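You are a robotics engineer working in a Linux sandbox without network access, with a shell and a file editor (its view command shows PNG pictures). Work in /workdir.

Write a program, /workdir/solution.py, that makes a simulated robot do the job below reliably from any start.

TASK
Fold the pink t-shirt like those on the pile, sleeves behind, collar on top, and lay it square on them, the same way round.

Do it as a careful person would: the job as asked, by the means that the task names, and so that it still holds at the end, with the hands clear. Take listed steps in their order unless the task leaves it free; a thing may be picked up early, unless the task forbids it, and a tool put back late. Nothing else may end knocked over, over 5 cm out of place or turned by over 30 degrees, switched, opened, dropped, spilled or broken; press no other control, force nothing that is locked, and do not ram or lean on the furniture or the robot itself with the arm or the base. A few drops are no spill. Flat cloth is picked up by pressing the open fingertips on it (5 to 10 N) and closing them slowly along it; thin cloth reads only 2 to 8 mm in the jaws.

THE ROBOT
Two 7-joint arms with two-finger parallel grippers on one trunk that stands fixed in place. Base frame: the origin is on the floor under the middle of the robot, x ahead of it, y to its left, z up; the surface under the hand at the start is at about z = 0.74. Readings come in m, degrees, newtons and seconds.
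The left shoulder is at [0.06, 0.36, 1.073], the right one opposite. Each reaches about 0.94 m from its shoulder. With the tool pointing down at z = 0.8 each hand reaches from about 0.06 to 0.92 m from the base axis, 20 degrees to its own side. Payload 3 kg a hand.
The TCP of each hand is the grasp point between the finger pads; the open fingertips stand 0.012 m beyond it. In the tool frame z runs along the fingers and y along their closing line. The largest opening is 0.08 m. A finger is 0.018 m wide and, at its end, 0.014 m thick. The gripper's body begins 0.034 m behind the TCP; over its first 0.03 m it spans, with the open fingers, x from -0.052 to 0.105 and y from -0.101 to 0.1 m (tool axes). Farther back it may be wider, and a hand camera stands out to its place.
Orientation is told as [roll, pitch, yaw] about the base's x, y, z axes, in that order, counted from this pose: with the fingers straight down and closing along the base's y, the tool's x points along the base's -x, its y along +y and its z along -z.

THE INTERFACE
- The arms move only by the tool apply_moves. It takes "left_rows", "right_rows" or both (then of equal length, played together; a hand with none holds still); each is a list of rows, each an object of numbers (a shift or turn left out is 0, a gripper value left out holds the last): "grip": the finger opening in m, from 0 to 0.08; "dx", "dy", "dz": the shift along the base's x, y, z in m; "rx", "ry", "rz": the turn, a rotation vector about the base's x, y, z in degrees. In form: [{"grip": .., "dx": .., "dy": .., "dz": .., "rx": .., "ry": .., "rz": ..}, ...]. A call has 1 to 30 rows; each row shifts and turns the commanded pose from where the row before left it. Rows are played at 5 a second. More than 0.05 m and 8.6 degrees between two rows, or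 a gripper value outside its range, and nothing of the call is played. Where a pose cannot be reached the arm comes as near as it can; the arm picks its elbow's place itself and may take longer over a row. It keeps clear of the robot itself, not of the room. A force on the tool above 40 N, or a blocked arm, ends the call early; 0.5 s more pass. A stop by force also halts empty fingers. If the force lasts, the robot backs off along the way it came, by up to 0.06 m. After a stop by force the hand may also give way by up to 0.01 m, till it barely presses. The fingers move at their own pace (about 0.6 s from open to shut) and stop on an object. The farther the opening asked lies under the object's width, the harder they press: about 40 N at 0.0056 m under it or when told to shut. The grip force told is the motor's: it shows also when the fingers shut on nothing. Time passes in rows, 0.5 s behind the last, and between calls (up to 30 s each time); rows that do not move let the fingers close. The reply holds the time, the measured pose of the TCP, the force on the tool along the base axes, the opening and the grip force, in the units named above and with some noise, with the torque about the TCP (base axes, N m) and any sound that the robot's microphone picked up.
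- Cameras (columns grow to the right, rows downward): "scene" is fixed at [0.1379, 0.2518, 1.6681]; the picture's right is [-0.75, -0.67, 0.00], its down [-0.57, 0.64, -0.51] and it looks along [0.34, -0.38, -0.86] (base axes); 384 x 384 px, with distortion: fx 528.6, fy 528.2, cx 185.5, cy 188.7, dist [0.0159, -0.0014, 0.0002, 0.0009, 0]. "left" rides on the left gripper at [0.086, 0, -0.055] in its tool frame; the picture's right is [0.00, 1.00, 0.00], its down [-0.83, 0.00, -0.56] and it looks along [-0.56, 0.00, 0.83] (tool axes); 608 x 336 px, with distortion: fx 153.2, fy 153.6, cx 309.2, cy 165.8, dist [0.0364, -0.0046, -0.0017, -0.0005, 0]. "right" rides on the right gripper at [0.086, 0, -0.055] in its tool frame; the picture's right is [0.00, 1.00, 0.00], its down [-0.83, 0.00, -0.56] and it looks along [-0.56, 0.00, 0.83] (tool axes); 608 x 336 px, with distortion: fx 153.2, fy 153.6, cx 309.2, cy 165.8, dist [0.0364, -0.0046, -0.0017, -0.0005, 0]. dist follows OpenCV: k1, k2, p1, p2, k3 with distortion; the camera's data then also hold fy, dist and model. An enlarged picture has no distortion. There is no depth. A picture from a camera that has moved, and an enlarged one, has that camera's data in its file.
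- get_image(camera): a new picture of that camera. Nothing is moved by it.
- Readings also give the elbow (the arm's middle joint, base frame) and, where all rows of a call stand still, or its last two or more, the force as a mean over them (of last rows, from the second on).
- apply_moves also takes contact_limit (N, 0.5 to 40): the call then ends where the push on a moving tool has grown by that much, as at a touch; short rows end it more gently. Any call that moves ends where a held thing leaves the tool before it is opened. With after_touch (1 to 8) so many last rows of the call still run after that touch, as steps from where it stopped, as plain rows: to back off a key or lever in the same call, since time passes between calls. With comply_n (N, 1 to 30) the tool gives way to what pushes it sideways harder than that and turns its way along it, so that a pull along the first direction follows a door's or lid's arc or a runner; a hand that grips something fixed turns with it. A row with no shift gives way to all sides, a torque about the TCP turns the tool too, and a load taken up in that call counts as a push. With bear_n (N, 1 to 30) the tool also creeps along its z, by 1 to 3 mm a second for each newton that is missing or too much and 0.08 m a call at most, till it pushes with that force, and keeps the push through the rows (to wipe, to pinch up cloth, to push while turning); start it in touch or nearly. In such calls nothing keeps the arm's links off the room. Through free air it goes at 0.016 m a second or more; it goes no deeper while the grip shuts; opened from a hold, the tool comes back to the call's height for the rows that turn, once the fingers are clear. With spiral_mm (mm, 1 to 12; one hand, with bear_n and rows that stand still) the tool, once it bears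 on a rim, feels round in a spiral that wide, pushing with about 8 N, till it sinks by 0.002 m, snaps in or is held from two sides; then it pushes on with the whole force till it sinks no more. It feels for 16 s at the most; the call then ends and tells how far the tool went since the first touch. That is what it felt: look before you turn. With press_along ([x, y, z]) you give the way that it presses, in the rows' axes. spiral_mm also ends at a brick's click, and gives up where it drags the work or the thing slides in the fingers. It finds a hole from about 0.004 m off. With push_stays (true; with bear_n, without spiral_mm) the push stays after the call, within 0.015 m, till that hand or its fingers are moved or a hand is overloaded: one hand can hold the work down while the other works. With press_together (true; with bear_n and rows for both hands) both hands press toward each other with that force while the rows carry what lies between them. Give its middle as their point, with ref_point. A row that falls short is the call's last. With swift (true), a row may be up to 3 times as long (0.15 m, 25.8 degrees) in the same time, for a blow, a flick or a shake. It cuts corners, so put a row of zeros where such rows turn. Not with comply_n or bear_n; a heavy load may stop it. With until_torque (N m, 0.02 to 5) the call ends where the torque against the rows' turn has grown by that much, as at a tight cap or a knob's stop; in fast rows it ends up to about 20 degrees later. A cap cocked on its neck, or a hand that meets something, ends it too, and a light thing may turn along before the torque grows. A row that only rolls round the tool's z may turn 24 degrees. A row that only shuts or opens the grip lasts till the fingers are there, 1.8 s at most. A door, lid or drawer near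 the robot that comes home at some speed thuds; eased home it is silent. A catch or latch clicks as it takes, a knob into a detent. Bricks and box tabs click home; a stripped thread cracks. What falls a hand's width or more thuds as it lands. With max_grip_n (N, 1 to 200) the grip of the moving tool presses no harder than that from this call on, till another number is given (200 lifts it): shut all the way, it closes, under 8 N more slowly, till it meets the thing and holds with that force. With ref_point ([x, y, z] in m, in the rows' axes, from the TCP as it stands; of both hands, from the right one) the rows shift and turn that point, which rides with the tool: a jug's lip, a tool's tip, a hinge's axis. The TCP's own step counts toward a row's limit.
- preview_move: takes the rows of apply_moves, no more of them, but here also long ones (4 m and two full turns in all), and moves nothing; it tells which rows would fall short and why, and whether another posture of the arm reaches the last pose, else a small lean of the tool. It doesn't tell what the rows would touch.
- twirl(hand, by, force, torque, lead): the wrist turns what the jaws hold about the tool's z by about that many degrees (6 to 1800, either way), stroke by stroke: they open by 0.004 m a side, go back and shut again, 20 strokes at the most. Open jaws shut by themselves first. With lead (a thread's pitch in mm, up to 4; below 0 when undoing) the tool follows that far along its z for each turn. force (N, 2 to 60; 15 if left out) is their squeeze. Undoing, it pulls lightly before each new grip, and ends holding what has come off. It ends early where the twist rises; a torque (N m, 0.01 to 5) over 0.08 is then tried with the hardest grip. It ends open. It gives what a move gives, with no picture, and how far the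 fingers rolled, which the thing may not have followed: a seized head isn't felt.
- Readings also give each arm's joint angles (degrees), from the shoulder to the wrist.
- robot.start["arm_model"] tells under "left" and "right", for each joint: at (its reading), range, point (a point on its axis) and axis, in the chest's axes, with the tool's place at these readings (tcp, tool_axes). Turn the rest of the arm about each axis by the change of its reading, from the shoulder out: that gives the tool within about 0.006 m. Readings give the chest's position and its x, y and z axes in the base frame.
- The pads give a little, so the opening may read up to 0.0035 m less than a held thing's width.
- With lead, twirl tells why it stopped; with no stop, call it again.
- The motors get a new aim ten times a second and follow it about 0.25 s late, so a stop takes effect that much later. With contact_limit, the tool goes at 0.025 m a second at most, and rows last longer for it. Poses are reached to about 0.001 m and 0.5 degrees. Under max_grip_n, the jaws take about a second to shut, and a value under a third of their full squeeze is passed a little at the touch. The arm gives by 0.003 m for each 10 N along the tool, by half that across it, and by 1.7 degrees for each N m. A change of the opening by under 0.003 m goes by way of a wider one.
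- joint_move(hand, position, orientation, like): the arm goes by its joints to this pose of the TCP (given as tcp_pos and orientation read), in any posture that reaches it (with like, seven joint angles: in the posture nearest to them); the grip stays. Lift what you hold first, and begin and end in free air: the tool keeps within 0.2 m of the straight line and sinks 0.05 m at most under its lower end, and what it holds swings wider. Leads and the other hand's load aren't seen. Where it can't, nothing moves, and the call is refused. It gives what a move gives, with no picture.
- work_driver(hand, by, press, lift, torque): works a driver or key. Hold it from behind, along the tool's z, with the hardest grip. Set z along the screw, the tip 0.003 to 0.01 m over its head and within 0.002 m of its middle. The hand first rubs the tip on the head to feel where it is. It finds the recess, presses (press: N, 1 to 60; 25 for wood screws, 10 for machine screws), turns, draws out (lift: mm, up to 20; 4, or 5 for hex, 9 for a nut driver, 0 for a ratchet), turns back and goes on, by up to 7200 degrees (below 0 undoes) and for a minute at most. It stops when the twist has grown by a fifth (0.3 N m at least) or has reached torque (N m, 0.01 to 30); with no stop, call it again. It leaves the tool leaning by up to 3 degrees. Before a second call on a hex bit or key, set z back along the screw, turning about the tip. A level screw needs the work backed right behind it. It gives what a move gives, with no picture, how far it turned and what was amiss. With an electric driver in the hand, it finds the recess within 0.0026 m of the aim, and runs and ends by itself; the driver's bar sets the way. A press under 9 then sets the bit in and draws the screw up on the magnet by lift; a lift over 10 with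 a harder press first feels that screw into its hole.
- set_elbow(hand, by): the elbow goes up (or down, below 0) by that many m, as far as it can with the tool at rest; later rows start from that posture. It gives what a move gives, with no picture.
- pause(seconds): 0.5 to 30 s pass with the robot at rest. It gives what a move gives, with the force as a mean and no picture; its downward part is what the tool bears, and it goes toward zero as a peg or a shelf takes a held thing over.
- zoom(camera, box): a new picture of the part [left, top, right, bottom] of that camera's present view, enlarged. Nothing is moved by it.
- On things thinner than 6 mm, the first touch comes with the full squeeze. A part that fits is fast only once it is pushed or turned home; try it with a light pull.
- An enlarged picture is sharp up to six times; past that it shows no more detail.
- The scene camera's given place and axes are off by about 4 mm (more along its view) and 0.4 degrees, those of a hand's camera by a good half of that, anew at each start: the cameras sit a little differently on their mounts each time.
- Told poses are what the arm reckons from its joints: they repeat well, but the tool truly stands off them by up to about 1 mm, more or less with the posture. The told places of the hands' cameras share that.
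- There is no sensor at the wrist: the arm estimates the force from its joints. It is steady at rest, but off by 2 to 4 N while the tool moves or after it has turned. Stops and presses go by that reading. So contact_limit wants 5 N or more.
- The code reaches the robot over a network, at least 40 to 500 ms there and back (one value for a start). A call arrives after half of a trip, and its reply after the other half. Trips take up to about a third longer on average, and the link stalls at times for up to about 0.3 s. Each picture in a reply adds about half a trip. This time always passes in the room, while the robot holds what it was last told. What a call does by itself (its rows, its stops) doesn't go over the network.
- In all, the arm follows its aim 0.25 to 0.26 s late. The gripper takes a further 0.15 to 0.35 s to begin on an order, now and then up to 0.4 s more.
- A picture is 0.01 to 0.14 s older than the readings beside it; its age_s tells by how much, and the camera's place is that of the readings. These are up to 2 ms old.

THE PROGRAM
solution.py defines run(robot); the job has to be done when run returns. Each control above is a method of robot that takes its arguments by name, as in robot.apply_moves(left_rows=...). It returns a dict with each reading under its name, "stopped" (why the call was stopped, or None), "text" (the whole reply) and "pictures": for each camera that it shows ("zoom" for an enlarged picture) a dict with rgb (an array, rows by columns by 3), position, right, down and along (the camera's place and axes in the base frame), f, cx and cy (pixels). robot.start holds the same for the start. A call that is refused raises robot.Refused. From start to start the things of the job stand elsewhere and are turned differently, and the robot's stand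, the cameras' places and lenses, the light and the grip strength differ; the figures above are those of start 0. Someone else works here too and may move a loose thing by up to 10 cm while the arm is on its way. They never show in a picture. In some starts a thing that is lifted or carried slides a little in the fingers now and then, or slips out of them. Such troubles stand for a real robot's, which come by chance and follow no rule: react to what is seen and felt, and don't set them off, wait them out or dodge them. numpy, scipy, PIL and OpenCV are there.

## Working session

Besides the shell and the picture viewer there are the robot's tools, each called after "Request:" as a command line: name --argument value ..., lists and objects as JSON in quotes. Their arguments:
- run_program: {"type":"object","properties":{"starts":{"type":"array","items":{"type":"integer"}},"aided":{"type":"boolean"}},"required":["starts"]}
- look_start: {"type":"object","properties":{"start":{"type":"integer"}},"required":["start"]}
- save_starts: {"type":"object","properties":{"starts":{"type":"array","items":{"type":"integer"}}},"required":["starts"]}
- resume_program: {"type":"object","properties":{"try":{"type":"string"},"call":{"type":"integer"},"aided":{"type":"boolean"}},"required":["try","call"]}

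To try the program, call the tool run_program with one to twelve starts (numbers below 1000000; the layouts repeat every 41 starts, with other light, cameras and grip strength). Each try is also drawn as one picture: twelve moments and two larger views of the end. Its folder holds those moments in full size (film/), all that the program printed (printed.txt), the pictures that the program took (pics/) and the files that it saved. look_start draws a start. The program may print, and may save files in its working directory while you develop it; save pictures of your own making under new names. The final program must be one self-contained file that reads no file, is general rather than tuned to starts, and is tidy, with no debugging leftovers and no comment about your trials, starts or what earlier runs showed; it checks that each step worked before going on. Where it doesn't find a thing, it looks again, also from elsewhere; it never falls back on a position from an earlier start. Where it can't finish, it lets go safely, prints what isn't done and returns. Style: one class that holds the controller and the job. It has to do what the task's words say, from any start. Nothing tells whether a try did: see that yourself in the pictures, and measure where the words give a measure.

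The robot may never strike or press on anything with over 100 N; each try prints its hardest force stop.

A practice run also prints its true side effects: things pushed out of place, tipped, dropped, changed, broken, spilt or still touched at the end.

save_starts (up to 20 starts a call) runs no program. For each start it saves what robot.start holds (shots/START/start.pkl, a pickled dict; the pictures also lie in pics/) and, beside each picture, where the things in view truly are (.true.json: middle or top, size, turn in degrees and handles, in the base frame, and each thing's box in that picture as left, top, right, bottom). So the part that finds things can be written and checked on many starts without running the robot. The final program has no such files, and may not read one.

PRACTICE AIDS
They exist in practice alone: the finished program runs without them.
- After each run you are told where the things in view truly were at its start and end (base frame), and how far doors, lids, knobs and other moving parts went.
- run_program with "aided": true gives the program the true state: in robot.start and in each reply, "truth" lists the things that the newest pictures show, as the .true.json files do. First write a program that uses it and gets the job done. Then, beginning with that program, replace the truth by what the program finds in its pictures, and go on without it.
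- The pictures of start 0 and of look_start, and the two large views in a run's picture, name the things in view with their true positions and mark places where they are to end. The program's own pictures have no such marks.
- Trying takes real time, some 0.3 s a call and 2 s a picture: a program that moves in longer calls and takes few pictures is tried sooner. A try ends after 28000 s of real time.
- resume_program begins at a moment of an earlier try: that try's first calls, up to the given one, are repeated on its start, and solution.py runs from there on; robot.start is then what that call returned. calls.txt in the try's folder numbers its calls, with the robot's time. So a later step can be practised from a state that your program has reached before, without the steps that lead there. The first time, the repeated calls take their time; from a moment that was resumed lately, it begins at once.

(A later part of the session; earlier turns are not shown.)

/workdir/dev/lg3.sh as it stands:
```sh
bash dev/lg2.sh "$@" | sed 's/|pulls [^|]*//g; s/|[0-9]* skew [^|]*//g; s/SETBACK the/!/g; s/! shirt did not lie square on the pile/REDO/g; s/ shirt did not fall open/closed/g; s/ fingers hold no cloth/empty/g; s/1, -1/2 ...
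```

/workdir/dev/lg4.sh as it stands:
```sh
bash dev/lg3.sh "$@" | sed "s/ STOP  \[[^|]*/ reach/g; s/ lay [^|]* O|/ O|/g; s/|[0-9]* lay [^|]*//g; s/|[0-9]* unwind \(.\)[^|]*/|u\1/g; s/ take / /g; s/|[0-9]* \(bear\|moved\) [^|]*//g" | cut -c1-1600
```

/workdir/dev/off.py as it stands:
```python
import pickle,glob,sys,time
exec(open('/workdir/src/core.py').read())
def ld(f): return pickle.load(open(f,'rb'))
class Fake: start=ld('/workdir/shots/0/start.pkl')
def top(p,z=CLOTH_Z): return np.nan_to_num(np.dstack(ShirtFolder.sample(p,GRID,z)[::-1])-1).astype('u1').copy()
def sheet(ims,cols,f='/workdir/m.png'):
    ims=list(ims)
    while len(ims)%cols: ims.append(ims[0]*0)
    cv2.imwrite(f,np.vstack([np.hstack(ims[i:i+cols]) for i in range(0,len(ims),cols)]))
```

Request:
run_program --starts '[536,537,539,541,544,546,547,551,552,555,557,561]' --aided true

```text
start 536: the program ran to its end; ended at 258 s after 112 calls; force stops 0; side effects: none; picture: runs/056_start536/film.png
truly, at the start (base frame, m): pink t-shirt middle [0.455, 0.027, 0.765], its own corners (two of the hem, then the upper outer ends) [[0.372, 0.051, 0.742], [0.444, -0.004, 0.754], [0.462, 0.129, 0.741], [0.419, -0.039, 0.741]], the middle of its top edge [0.544, 0.092, 0.743], 19% lying open; folded pink t-shirt middle [0.422, -0.373, 0.792], turned -82.0 degrees; folded pink t-shirt middle [0.428, -0.374, 0.771], turned -80.0 degrees; folded pink t-shirt middle [0.433, -0.367, 0.75], turned -83.0 degrees
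truly, at the end (base frame, m): pink t-shirt middle [0.415, -0.376, 0.814], its own corners (two of the hem, then the upper outer ends) [[0.489, -0.242, 0.788], [0.499, -0.412, 0.817], [0.487, -0.448, 0.82], [0.461, -0.366, 0.807]], the middle of its top edge [0.544, -0.355, 0.802], 31% lying open; folded pink t-shirt middle [0.422, -0.373, 0.792], turned -82.0 degrees; folded pink t-shirt middle [0.428, -0.374, 0.771], turned -80.0 degrees; folded pink t-shirt middle [0.433, -0.367, 0.75], turned -83.0 degrees

start 537: the program ran to its end; ended at 252 s after 115 calls; force stops 0; side effects: none; picture: runs/056_start537/film.png
truly, at the start (base frame, m): pink t-shirt middle [0.683, 0.035, 0.765], its own corners (two of the hem, then the upper outer ends) [[0.598, 0.022, 0.742], [0.686, 0.002, 0.754], [0.648, 0.13, 0.741], [0.678, -0.04, 0.741]], the middle of its top edge [0.737, 0.13, 0.743], 19% lying open; folded pink t-shirt middle [0.621, -0.266, 0.792], turned -68.0 degrees; folded pink t-shirt middle [0.627, -0.271, 0.771], turned -67.0 degrees; folded pink t-shirt middle [0.631, -0.262, 0.75], turned -70.0 degrees
truly, at the end (base frame, m): pink t-shirt middle [0.603, -0.272, 0.816], its own corners (two of the hem, then the upper outer ends) [[0.672, -0.235, 0.821], [0.69, -0.302, 0.808], [0.632, -0.225, 0.831], [0.604, -0.203, 0.817]], the middle of its top edge [0.728, -0.221, 0.804], 30% lying open; folded pink t-shirt middle [0.621, -0.266, 0.792], turned -68.0 degrees; folded pink t-shirt middle [0.627, -0.271, 0.771], turned -67.0 degrees; folded pink t-shirt middle [0.631, -0.262, 0.75], turned -70.0 degrees

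start 539: the program ran to its end; ended at 229 s after 99 calls; force stops 0; side effects: none; picture: runs/056_start539/film.png
truly, at the start (base frame, m): pink t-shirt middle [0.636, -0.014, 0.765], its own corners (two of the hem, then the upper outer ends) [[0.55, -0.018, 0.742], [0.635, -0.047, 0.754], [0.61, 0.084, 0.741], [0.623, -0.088, 0.741]], the middle of its top edge [0.699, 0.075, 0.743], 19% lying open; folded pink t-shirt middle [0.704, -0.287, 0.792], turned -62.0 degrees; folded pink t-shirt middle [0.709, -0.292, 0.771], turned -61.0 degrees; folded pink t-shirt middle [0.712, -0.284, 0.75], turned -64.0 degrees
truly, at the end (base frame, m): pink t-shirt middle [0.701, -0.288, 0.814], its own corners (two of the hem, then the upper outer ends) [[0.75, -0.204, 0.807], [0.785, -0.304, 0.811], [0.756, -0.238, 0.813], [0.681, -0.237, 0.815]], the middle of its top edge [0.809, -0.215, 0.793], 32% lying open; folded pink t-shirt middle [0.704, -0.287, 0.792], turned -62.0 degrees; folded pink t-shirt middle [0.709, -0.292, 0.771], turned -61.0 degrees; folded pink t-shirt middle [0.712, -0.284, 0.75], turned -64.0 degrees

start 541: the program ran to its end; ended at 237 s after 107 calls; force stops 0; side effects: none; picture: runs/056_start541/film.png
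truly, at the start (base frame, m): pink t-shirt middle [0.621, -0.025, 0.765], its own corners (two of the hem, then the upper outer ends) [[0.535, -0.027, 0.742], [0.619, -0.058, 0.754], [0.597, 0.074, 0.741], [0.606, -0.099, 0.741]], the middle of its top edge [0.686, 0.063, 0.743], 19% lying open; folded pink t-shirt middle [0.72, -0.419, 0.792], turned -66.0 degrees; folded pink t-shirt middle [0.726, -0.424, 0.771], turned -65.0 degrees; folded pink t-shirt middle [0.729, -0.416, 0.75], turned -67.0 degrees
truly, at the end (base frame, m): pink t-shirt middle [0.708, -0.425, 0.815], its own corners (two of the hem, then the upper outer ends) [[0.758, -0.345, 0.806], [0.811, -0.456, 0.808], [0.77, -0.39, 0.806], [0.716, -0.373, 0.814]], the middle of its top edge [0.823, -0.366, 0.804], 31% lying open; folded pink t-shirt middle [0.718, -0.416, 0.792], turned -66.0 degrees; folded pink t-shirt middle [0.724, -0.421, 0.771], turned -65.0 degrees; folded pink t-shirt middle [0.727, -0.413, 0.75], turned -68.0 degrees

start 544: the program ran to its end; ended at 400 s after 176 calls; force stops 0; side effects: none; picture: runs/056_start544/film.png
truly, at the start (base frame, m): pink t-shirt middle [0.506, -0.038, 0.765], its own corners (two of the hem, then the upper outer ends) [[0.421, -0.03, 0.742], [0.501, -0.07, 0.754], [0.494, 0.064, 0.741], [0.484, -0.109, 0.741]], the middle of its top edge [0.581, 0.043, 0.743], 19% lying open; folded pink t-shirt middle [0.494, -0.271, 0.792], turned -74.0 degrees; folded pink t-shirt middle [0.5, -0.272, 0.771], turned -73.0 degrees; folded pink t-shirt middle [0.504, -0.264, 0.75], turned -76.0 degrees
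truly, at the end (base frame, m): pink t-shirt middle [0.579, 0.142, 0.746], its own corners (two of the hem, then the upper outer ends) [[0.746, 0.376, 0.743], [0.431, 0.384, 0.751], [0.34, 0.039, 0.747], [0.79, 0.042, 0.741]], the middle of its top edge [0.582, 0.051, 0.742], 81% lying open; folded pink t-shirt middle [0.494, -0.271, 0.792], turned -74.0 degrees; folded pink t-shirt middle [0.5, -0.272, 0.771], turned -73.0 degrees; folded pink t-shirt middle [0.504, -0.264, 0.75], turned -76.0 degrees

start 546: the program ran to its end; ended at 204 s after 81 calls; force stops 0; side effects: none; picture: runs/056_start546/film.png
truly, at the start (base frame, m): pink t-shirt middle [0.515, 0.047, 0.765], its own corners (two of the hem, then the upper outer ends) [[0.434, 0.019, 0.742], [0.524, 0.016, 0.754], [0.462, 0.135, 0.741], [0.524, -0.027, 0.741]], the middle of its top edge [0.55, 0.151, 0.743], 19% lying open; folded pink t-shirt middle [0.486, -0.29, 0.792], turned -105.0 degrees; folded pink t-shirt middle [0.487, -0.304, 0.771], turned -104.0 degrees; folded pink t-shirt middle [0.494, -0.297, 0.75], turned -107.0 degrees
truly, at the end (base frame, m): pink t-shirt middle [0.471, -0.294, 0.814], its own corners (two of the hem, then the upper outer ends) [[0.582, -0.291, 0.813], [0.517, -0.37, 0.814], [0.523, -0.29, 0.807], [0.493, -0.239, 0.817]], the middle of its top edge [0.599, -0.321, 0.803], 31% lying open; folded pink t-shirt middle [0.486, -0.29, 0.792], turned -105.0 degrees; folded pink t-shirt middle [0.487, -0.304, 0.771], turned -104.0 degrees; folded pink t-shirt middle [0.494, -0.297, 0.75], turned -107.0 degrees

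start 547: the program ran to its end; ended at 227 s after 90 calls; force stops 0; side effects: none; picture: runs/056_start547/film.png
truly, at the start (base frame, m): pink t-shirt middle [0.48, 0.045, 0.765], its own corners (two of the hem, then the upper outer ends) [[0.395, 0.034, 0.742], [0.482, 0.012, 0.754], [0.446, 0.141, 0.741], [0.474, -0.03, 0.741]], the middle of its top edge [0.535, 0.14, 0.743], 19% lying open; folded pink t-shirt middle [0.49, -0.347, 0.792], turned -80.0 degrees; folded pink t-shirt middle [0.496, -0.348, 0.771], turned -79.0 degrees; folded pink t-shirt middle [0.501, -0.341, 0.75], turned -81.0 degrees
truly, at the end (base frame, m): pink t-shirt middle [0.476, -0.35, 0.816], its own corners (two of the hem, then the upper outer ends) [[0.574, -0.306, 0.819], [0.559, -0.38, 0.813], [0.511, -0.305, 0.828], [0.483, -0.305, 0.807]], the middle of its top edge [0.596, -0.328, 0.804], 28% lying open; folded pink t-shirt middle [0.49, -0.347, 0.792], turned -80.0 degrees; folded pink t-shirt middle [0.496, -0.348, 0.771], turned -79.0 degrees; folded pink t-shirt middle [0.501, -0.341, 0.75], turned -81.0 degrees

start 551: the program ran to its end; ended at 202 s after 84 calls; force stops 0; side effects: none; picture: runs/056_start551/film.png
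truly, at the start (base frame, m): pink t-shirt middle [0.427, -0.015, 0.765], its own corners (two of the hem, then the upper outer ends) [[0.348, 0.019, 0.742], [0.412, -0.044, 0.754], [0.447, 0.085, 0.741], [0.383, -0.076, 0.741]], the middle of its top edge [0.523, 0.038, 0.743], 19% lying open; folded pink t-shirt middle [0.466, -0.461, 0.792], turned -84.0 degrees; folded pink t-shirt middle [0.473, -0.462, 0.771], turned -83.0 degrees; folded pink t-shirt middle [0.478, -0.457, 0.75], turned -86.0 degrees
truly, at the end (base frame, m): pink t-shirt middle [0.456, -0.461, 0.816], its own corners (two of the hem, then the upper outer ends) [[0.522, -0.468, 0.808], [0.545, -0.525, 0.812], [0.516, -0.413, 0.835], [0.498, -0.393, 0.812]], the middle of its top edge [0.587, -0.437, 0.8], 28% lying open; folded pink t-shirt middle [0.466, -0.461, 0.792], turned -84.0 degrees; folded pink t-shirt middle [0.473, -0.462, 0.771], turned -83.0 degrees; folded pink t-shirt middle [0.478, -0.457, 0.75], turned -86.0 degrees

start 552: the program ran to its end; ended at 216 s after 82 calls; force stops 0; side effects: none; picture: runs/056_start552/film.png
truly, at the start (base frame, m): pink t-shirt middle [0.445, 0.036, 0.765], its own corners (two of the hem, then the upper outer ends) [[0.359, 0.034, 0.742], [0.443, 0.003, 0.754], [0.421, 0.136, 0.741], [0.431, -0.037, 0.741]], the middle of its top edge [0.51, 0.125, 0.743], 19% lying open; folded pink t-shirt middle [0.407, -0.331, 0.792], turned -93.0 degrees; folded pink t-shirt middle [0.409, -0.339, 0.771], turned -92.0 degrees; folded pink t-shirt middle [0.415, -0.336, 0.75], turned -95.0 degrees
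truly, at the end (base frame, m): pink t-shirt middle [0.398, -0.332, 0.815], its own corners (two of the hem, then the upper outer ends) [[0.522, -0.33, 0.816], [0.487, -0.386, 0.811], [0.441, -0.302, 0.824], [0.379, -0.269, 0.817]], the middle of its top edge [0.519, -0.342, 0.815], 27% lying open; folded pink t-shirt middle [0.407, -0.331, 0.792], turned -93.0 degrees; folded pink t-shirt middle [0.409, -0.339, 0.771], turned -92.0 degrees; folded pink t-shirt middle [0.415, -0.336, 0.75], turned -95.0 degrees

start 555: the program ran to its end; ended at 231 s after 109 calls; force stops 0; side effects: none; picture: runs/056_start555/film.png
truly, at the start (base frame, m): pink t-shirt middle [0.617, 0.022, 0.765], its own corners (two of the hem, then the upper outer ends) [[0.532, 0.009, 0.742], [0.62, -0.011, 0.754], [0.581, 0.117, 0.741], [0.612, -0.053, 0.741]], the middle of its top edge [0.671, 0.118, 0.743], 19% lying open; folded pink t-shirt middle [0.728, -0.348, 0.792], turned -79.0 degrees; folded pink t-shirt middle [0.735, -0.348, 0.771], turned -78.0 degrees; folded pink t-shirt middle [0.739, -0.341, 0.75], turned -81.0 degrees
truly, at the end (base frame, m): pink t-shirt middle [0.719, -0.344, 0.814], its own corners (two of the hem, then the upper outer ends) [[0.805, -0.308, 0.812], [0.807, -0.36, 0.811], [0.76, -0.295, 0.822], [0.687, -0.281, 0.814]], the middle of its top edge [0.838, -0.303, 0.792], 27% lying open; folded pink t-shirt middle [0.713, -0.335, 0.792], turned -80.0 degrees; folded pink t-shirt middle [0.724, -0.34, 0.771], turned -79.0 degrees; folded pink t-shirt middle [0.729, -0.333, 0.75], turned -81.0 degrees

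start 557: the program ran to its end; ended at 403 s after 155 calls; force stops 0; side effects: none; picture: runs/056_start557/film.png
truly, at the start (base frame, m): pink t-shirt middle [0.49, 0.01, 0.765], its own corners (two of the hem, then the upper outer ends) [[0.407, 0.03, 0.742], [0.48, -0.022, 0.754], [0.493, 0.112, 0.741], [0.457, -0.057, 0.741]], the middle of its top edge [0.576, 0.078, 0.743], 19% lying open; folded pink t-shirt middle [0.425, -0.224, 0.792], turned -92.0 degrees; folded pink t-shirt middle [0.427, -0.232, 0.771], turned -91.0 degrees; folded pink t-shirt middle [0.433, -0.228, 0.75], turned -94.0 degrees
truly, at the end (base frame, m): pink t-shirt middle [0.428, -0.225, 0.815], its own corners (two of the hem, then the upper outer ends) [[0.532, -0.202, 0.814], [0.519, -0.271, 0.807], [0.446, -0.307, 0.812], [0.458, -0.158, 0.813]], the middle of its top edge [0.555, -0.233, 0.799], 28% lying open; folded pink t-shirt middle [0.425, -0.224, 0.792], turned -92.0 degrees; folded pink t-shirt middle [0.427, -0.232, 0.771], turned -91.0 degrees; folded pink t-shirt middle [0.433, -0.228, 0.75], turned -94.0 degrees

start 561: the program ran to its end; ended at 283 s after 107 calls; force stops 0; side effects: none; picture: runs/056_start561/film.png
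truly, at the start (base frame, m): pink t-shirt middle [0.616, 0.011, 0.765], its own corners (two of the hem, then the upper outer ends) [[0.533, 0.034, 0.742], [0.605, -0.02, 0.754], [0.622, 0.113, 0.741], [0.581, -0.055, 0.741]], the middle of its top edge [0.704, 0.077, 0.743], 19% lying open; folded pink t-shirt middle [0.753, -0.408, 0.792], turned -110.0 degrees; folded pink t-shirt middle [0.752, -0.418, 0.771], turned -109.0 degrees; folded pink t-shirt middle [0.76, -0.412, 0.75], turned -112.0 degrees
truly, at the end (base frame, m): pink t-shirt middle [0.757, -0.405, 0.814], its own corners (two of the hem, then the upper outer ends) [[0.865, -0.42, 0.812], [0.808, -0.503, 0.816], [0.814, -0.408, 0.819], [0.784, -0.357, 0.811]], the middle of its top edge [0.875, -0.446, 0.8], 29% lying open; folded pink t-shirt middle [0.759, -0.408, 0.792], turned -111.0 degrees; folded pink t-shirt middle [0.759, -0.418, 0.771], turned -110.0 degrees; folded pink t-shirt middle [0.767, -0.412, 0.75], turned -112.0 degrees
```

```bash
cd /workdir; bash dev/lg4.sh 056 | sed 's/|u[lr]//g' | grep "536\|544\|557"; for d in runs/056_*; do echo -n "${d:14} "; grep "\] stack" $d/log.txt | tail -1 | sed 's/.*stack//; s/0\.0//g'; done; python dev/e33.py runs/056_* | head -13; python dev/big.py 4 0.34 0.0011 $(for d in runs/056_*; do ls $d/*check_stack*pkl 2>/dev/null| tail -1; done | sed 's/$/@0.815/')
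```

```text
== 536: 49 side|74 hem|m .904 2 .01 9|sl|box 39 .467+.426j .802|m .92 2 .007 34|m .925 -1, .01 33|sl|m .965 -1, .007 55|box 56 .478+.218j .884|sl|box 168 .481+.222j .879|box -14 .254+.228j .853 .016-.013j|257 stack .016 .004-.005j 3.156 [.009 .003 .013 .009]|
== 544: sl|58 side|84 hem|m .93 2 .011 -1|sl|box 31 .488+.407j .813|m .957 2 .008 28|m .944 -1, .008 25|edge .007 .094|sl|m .963 -1, .007 48|edge .007 .097|box 49 .483+.223j .887|sl|box 168 .485+.22j .897|box -7 .244+.227j .843 .014+.002j|248 slide1 .04j .0 .025 .01 goal .04j .0 .025|box -6 .245+.229j .835 .011+.005j|288 stack .03 -.006+.002j -15.785 [-.     .003  .021  .011]|299 REDO|350 O|sl|377 side|
== 557: 59 side|92 hem|m .899 2 .01 -21|133 faults [-.003-.036j  .068-.094j]|133 hem|m .899 2 .01 -22|sl|box 44 .43+.4j .839|m .834 2 .008 31|188 side|m .913 2 .004 79|m .91 -1, .007 81|sl|m .963 -1, .006 81|box 79 .479+.198j .941|sl|box 177 .485+.199j .934|sl|box 177 .484+.202j .923|box -3 .246+.202j .926 .01-0j|358 slide1 .02j -7.5 .023 .01 goal .02j -7.5 .023|box -11 .242+.202j .936 .009+.002j|402 stack .007 -.003+.006j -3.159 [ .007 -.001 -.005 -.002]|
536  16 (04-05j) 3.156 [09 03 13 09]
537  15 (-07+03j) 5.275 [-01  15 -02  09]
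539  1 (07+09j) 2.519 [04 1  09 05]
541  09 (-03+01j) -3.417 [0.    09 04 07]
544  3 (-06+02j) -15.785 [-0.     03  21  11]
546  12 (-04+01j) 2.52 [ 03  12 -02  12]
547  05 (-07+01j) 2.595 [-02  05  02 -01]
551  1 (09+11j) 3.057 [ 1   04 -06  04]
552  06 (-08+06j) -2.295 [-0.     03 -09  06]
555  1 (02+14j) 1.425 [-07  06  04 -09]
557  07 (-03+06j) -3.159 [ 07 -01 -05 -02]
561  09 (02+1j) 1.328 [03 04 06 09]
056_536 hem   898  160    5  -23   58  -72   13    5    9  -22   33   10   93   83    1  120  -49
056_544 hem   935  162    1  -12   47  -66  -10    3   33  -59   22   10   97   85  -20   79  -68
056_539 side  939  165    2   -7   10  -12    4  -13    1    2   17   22   96  112   14   52  -53
056_537 side  944  166   -1  -24   15  -30  -13   13   14    9   34   40   93  107    2   10  -59
056_541 side  947  168   -4  -21   -1   -9    2   11   11   14   31   19   87   80    9   50  -74
056_557 side  913  169  -14  -14   58  -59   -2   20   14   12   24   10   94    8   -4   26  -44
056_561 side  947  170   -5  -12    3   -3  -15  -25    5    5   22   13   98   33    7   28  -70
056_547 side  949  171   -5  -18    1   -2  -20   -8    6    7   28   12   94  143    0   26  -44
056_555 side  939  172   -4  -18    5   -2  -16   -2    4   10   28   12  100   88   19   12  -33
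056_546 side  940  172   -4  -23   -5   -3    2   12    8   14   33   13   96  136   -1   24  -69
056_551 side  942  173  -18  -12    3   -2  -11  -14   10   14   22   12   88    6   11  -13  -72
056_552 side  936  176   -8  -12    1   -2  -21   11    4   11   22   12   93   70   -5    7  -51
              ovl area  h1a  h1o  s1a  s1o  h2a  h2o  s2a  s2o   pH   pS half skew neck hemL hemR
```

View /workdir/m.png

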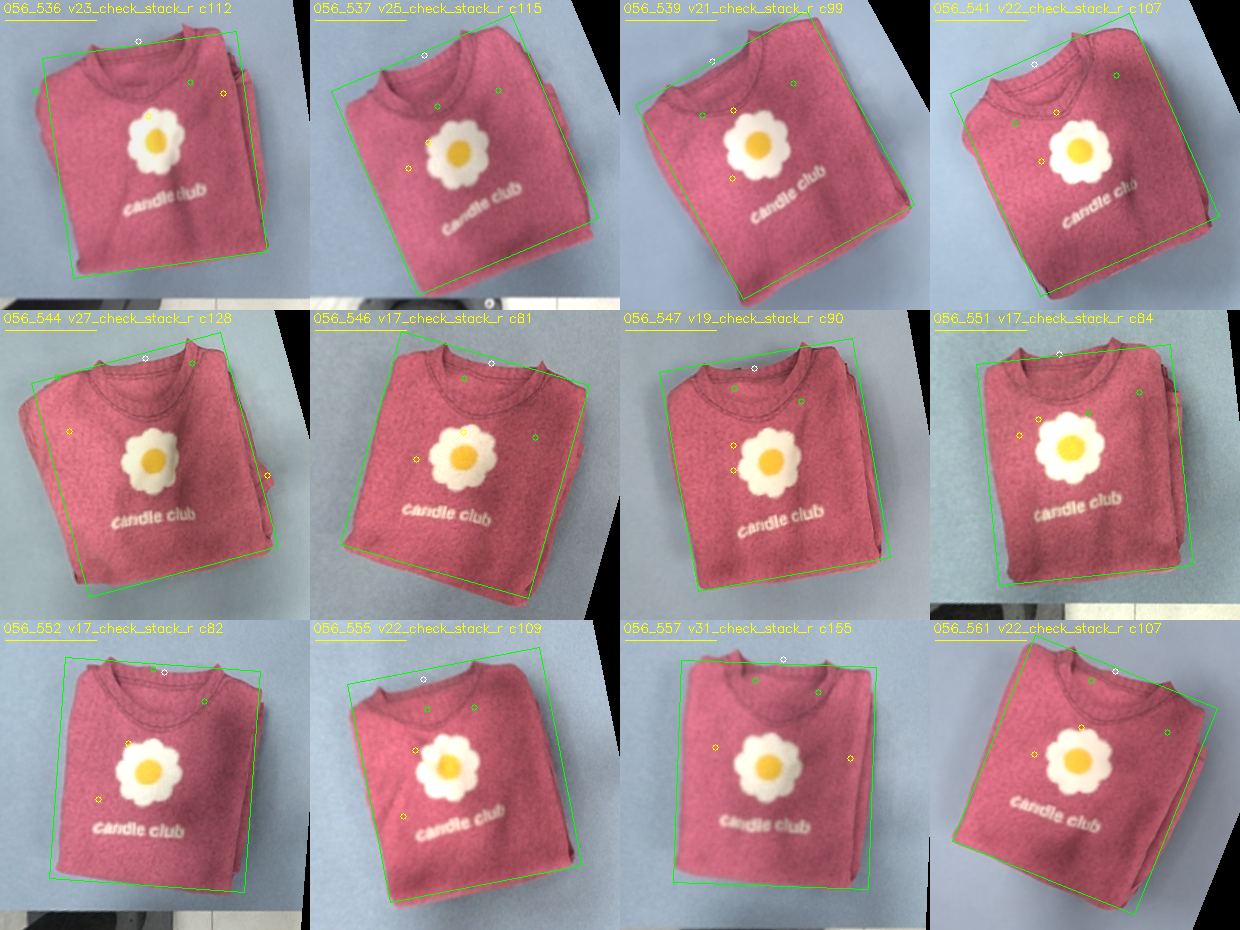

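```bash
cd /workdir && grep -n "0.236\|0.178\|0.1645" src/core.py && grep -n "def " src/core.py
```

```text
41:SMOOTH_AREA = 0.1645                # a shirt that covers less with its sleeves out has pleats
1094:            if fill > (0.8 if self.halved else 0.85) and 0.178 < size.imag < 0.236:
73:def heading(angle):
77:def bearing(vector, around=0.0, period=360.0):
82:def unit(vector):
86:def least(*values):
91:    def __init__(self, robot):
108:    def rotation(yaw, tilt):
112:    def spare_reach(hand, at, z, tilt):
121:    def wrist_bend(distance, z, lean):
127:    def within_reach(self, hand, aim):
136:    def leaning(self, hand, at, z, yaw, tilt):
143:    def pose(self, hand):
151:    def steps(self, hand, start, goal, count):
161:    def wrist_gap(left, right):
166:    def apart(self, way, gap):
180:    def rows(self, start, goal, speed):
196:    def play(self, rows, **options):
212:    def move(self, *ways, speed=0.245, **options):
235:    def nudge(self, hands, *rows, **options):
238:    def elbow_aside(self, hand):
242:    def unwind(self):
253:    def bar(self):
258:    def on_bar(self, bar):
263:    def carry(self, *bars, **options):
276:    def sample(picture, places, z):
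287:    def cells(places):
293:    def flowers(red, green, blue):
300:    def photograph(self, hand, box=CLEAR_VIEW):
303:    def find_table(self, pictures):
315:    def match_folded(self, picture, flower):
331:    def find_pile(self, picture):
339:    def find_stacked(self, picture):
350:    def find_shirt(self, picture, z=CLOTH_Z):
375:    def fit_line(points):
381:    def find_flanks(self, sight, straight):
403:    def match_shirt(self, sight):
422:    def flank_of(sight, up, side):
428:    def hull(self, sight, tolerance):
434:    def find_collar(sight, rough):
450:    def rectangle(half):
453:    def viewpoint(self, y):
459:    def survey(self, z=CLOTH_Z):
480:    def off_pile(self, places):
485:    def off_walls(self, places):
489:    def cloth_room(self, places):
494:    def hand_room(self, hand, at, z, yaw):
504:    def free_room(self, hand, at, z, yaw):
510:    def pinch_room(self, hand, at, yaw):
518:    def arms_room(self, left, right):
529:    def pair_room(self, left, right, closing=None):
537:    def carry_room(self, left, right, z):
543:    def either_room(self, one, other, closing=None):
548:    def touching(self, hand, at, yaw, floor=0.0):
553:    def set_down_fingers(self, places, yaws, opening, floor=0.0):
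561:    def pinch(self, places, yaws, opening=0.04, floor=0.0):
573:    def holds(self, hand):
576:    def check_hold(self, hands=HANDS):
580:    def pinch_pair(self, left, right, closing=None, opening=0.04):
587:    def let_go(self, away, opening=0.016):
595:    def grasp_place(sight, corner, radius=0.028):
602:    def middle(self):
606:    def draw_out(self, sight):
635:    def lift_taut(self, depth, longest, slant=0.0, pull=None):
653:    def plan_lay(self, bar, shape, pairs, side, finish):
664:        def laid(point):
667:        def hands(back, height):
685:    def lay(self, bar, shape, pairs, side, finish):
695:    def open_out(self, sight):
705:    def face_down(sight, one, other):
715:    def take_edge(self, sight, one, other, name):
729:    def lay_by_side(self, sight, flank):
738:    def lay_by_edge(self, sight, one, other, name):
745:    def spread(self, sight, match):
747:        def turn(flank):
775:    def plan_slide(self, sight, presses, need, turn_cost):
783:        def moved(place, share=1.0, pick=slice(None)):
819:    def make_room(self, sight, presses, need, turn_cost=1e-3):
842:    def turn_over(self, pulls, radii, outward, rest):
857:    def plan_side_fold(self, sight, match):
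895:    def fold_side(self, sight, collar, flank, fold, pulls):
905:        def need(moved):
917:    def fit_box(self, sight, axis):
927:    def fold_across(self, sight, strip, size):
941:        def rooms(moved):
958:    def over_pile(self, span, offset, height, lean=0):
967:    def slide_pile(self, shift, covered=False):
987:    def pile_astray(self):
992:    def stack(self, sight, packet, size):
1028:    def inspect(self):
1039:    def misfit_on_pile(self, sight, packet):
1052:    def finish(self):
1079:    def step(self):
1109:    def put_down(self, hands):
1121:    def let_go_safely(self):
1135:    def work(self):
1153:    def note(self, *a):
```

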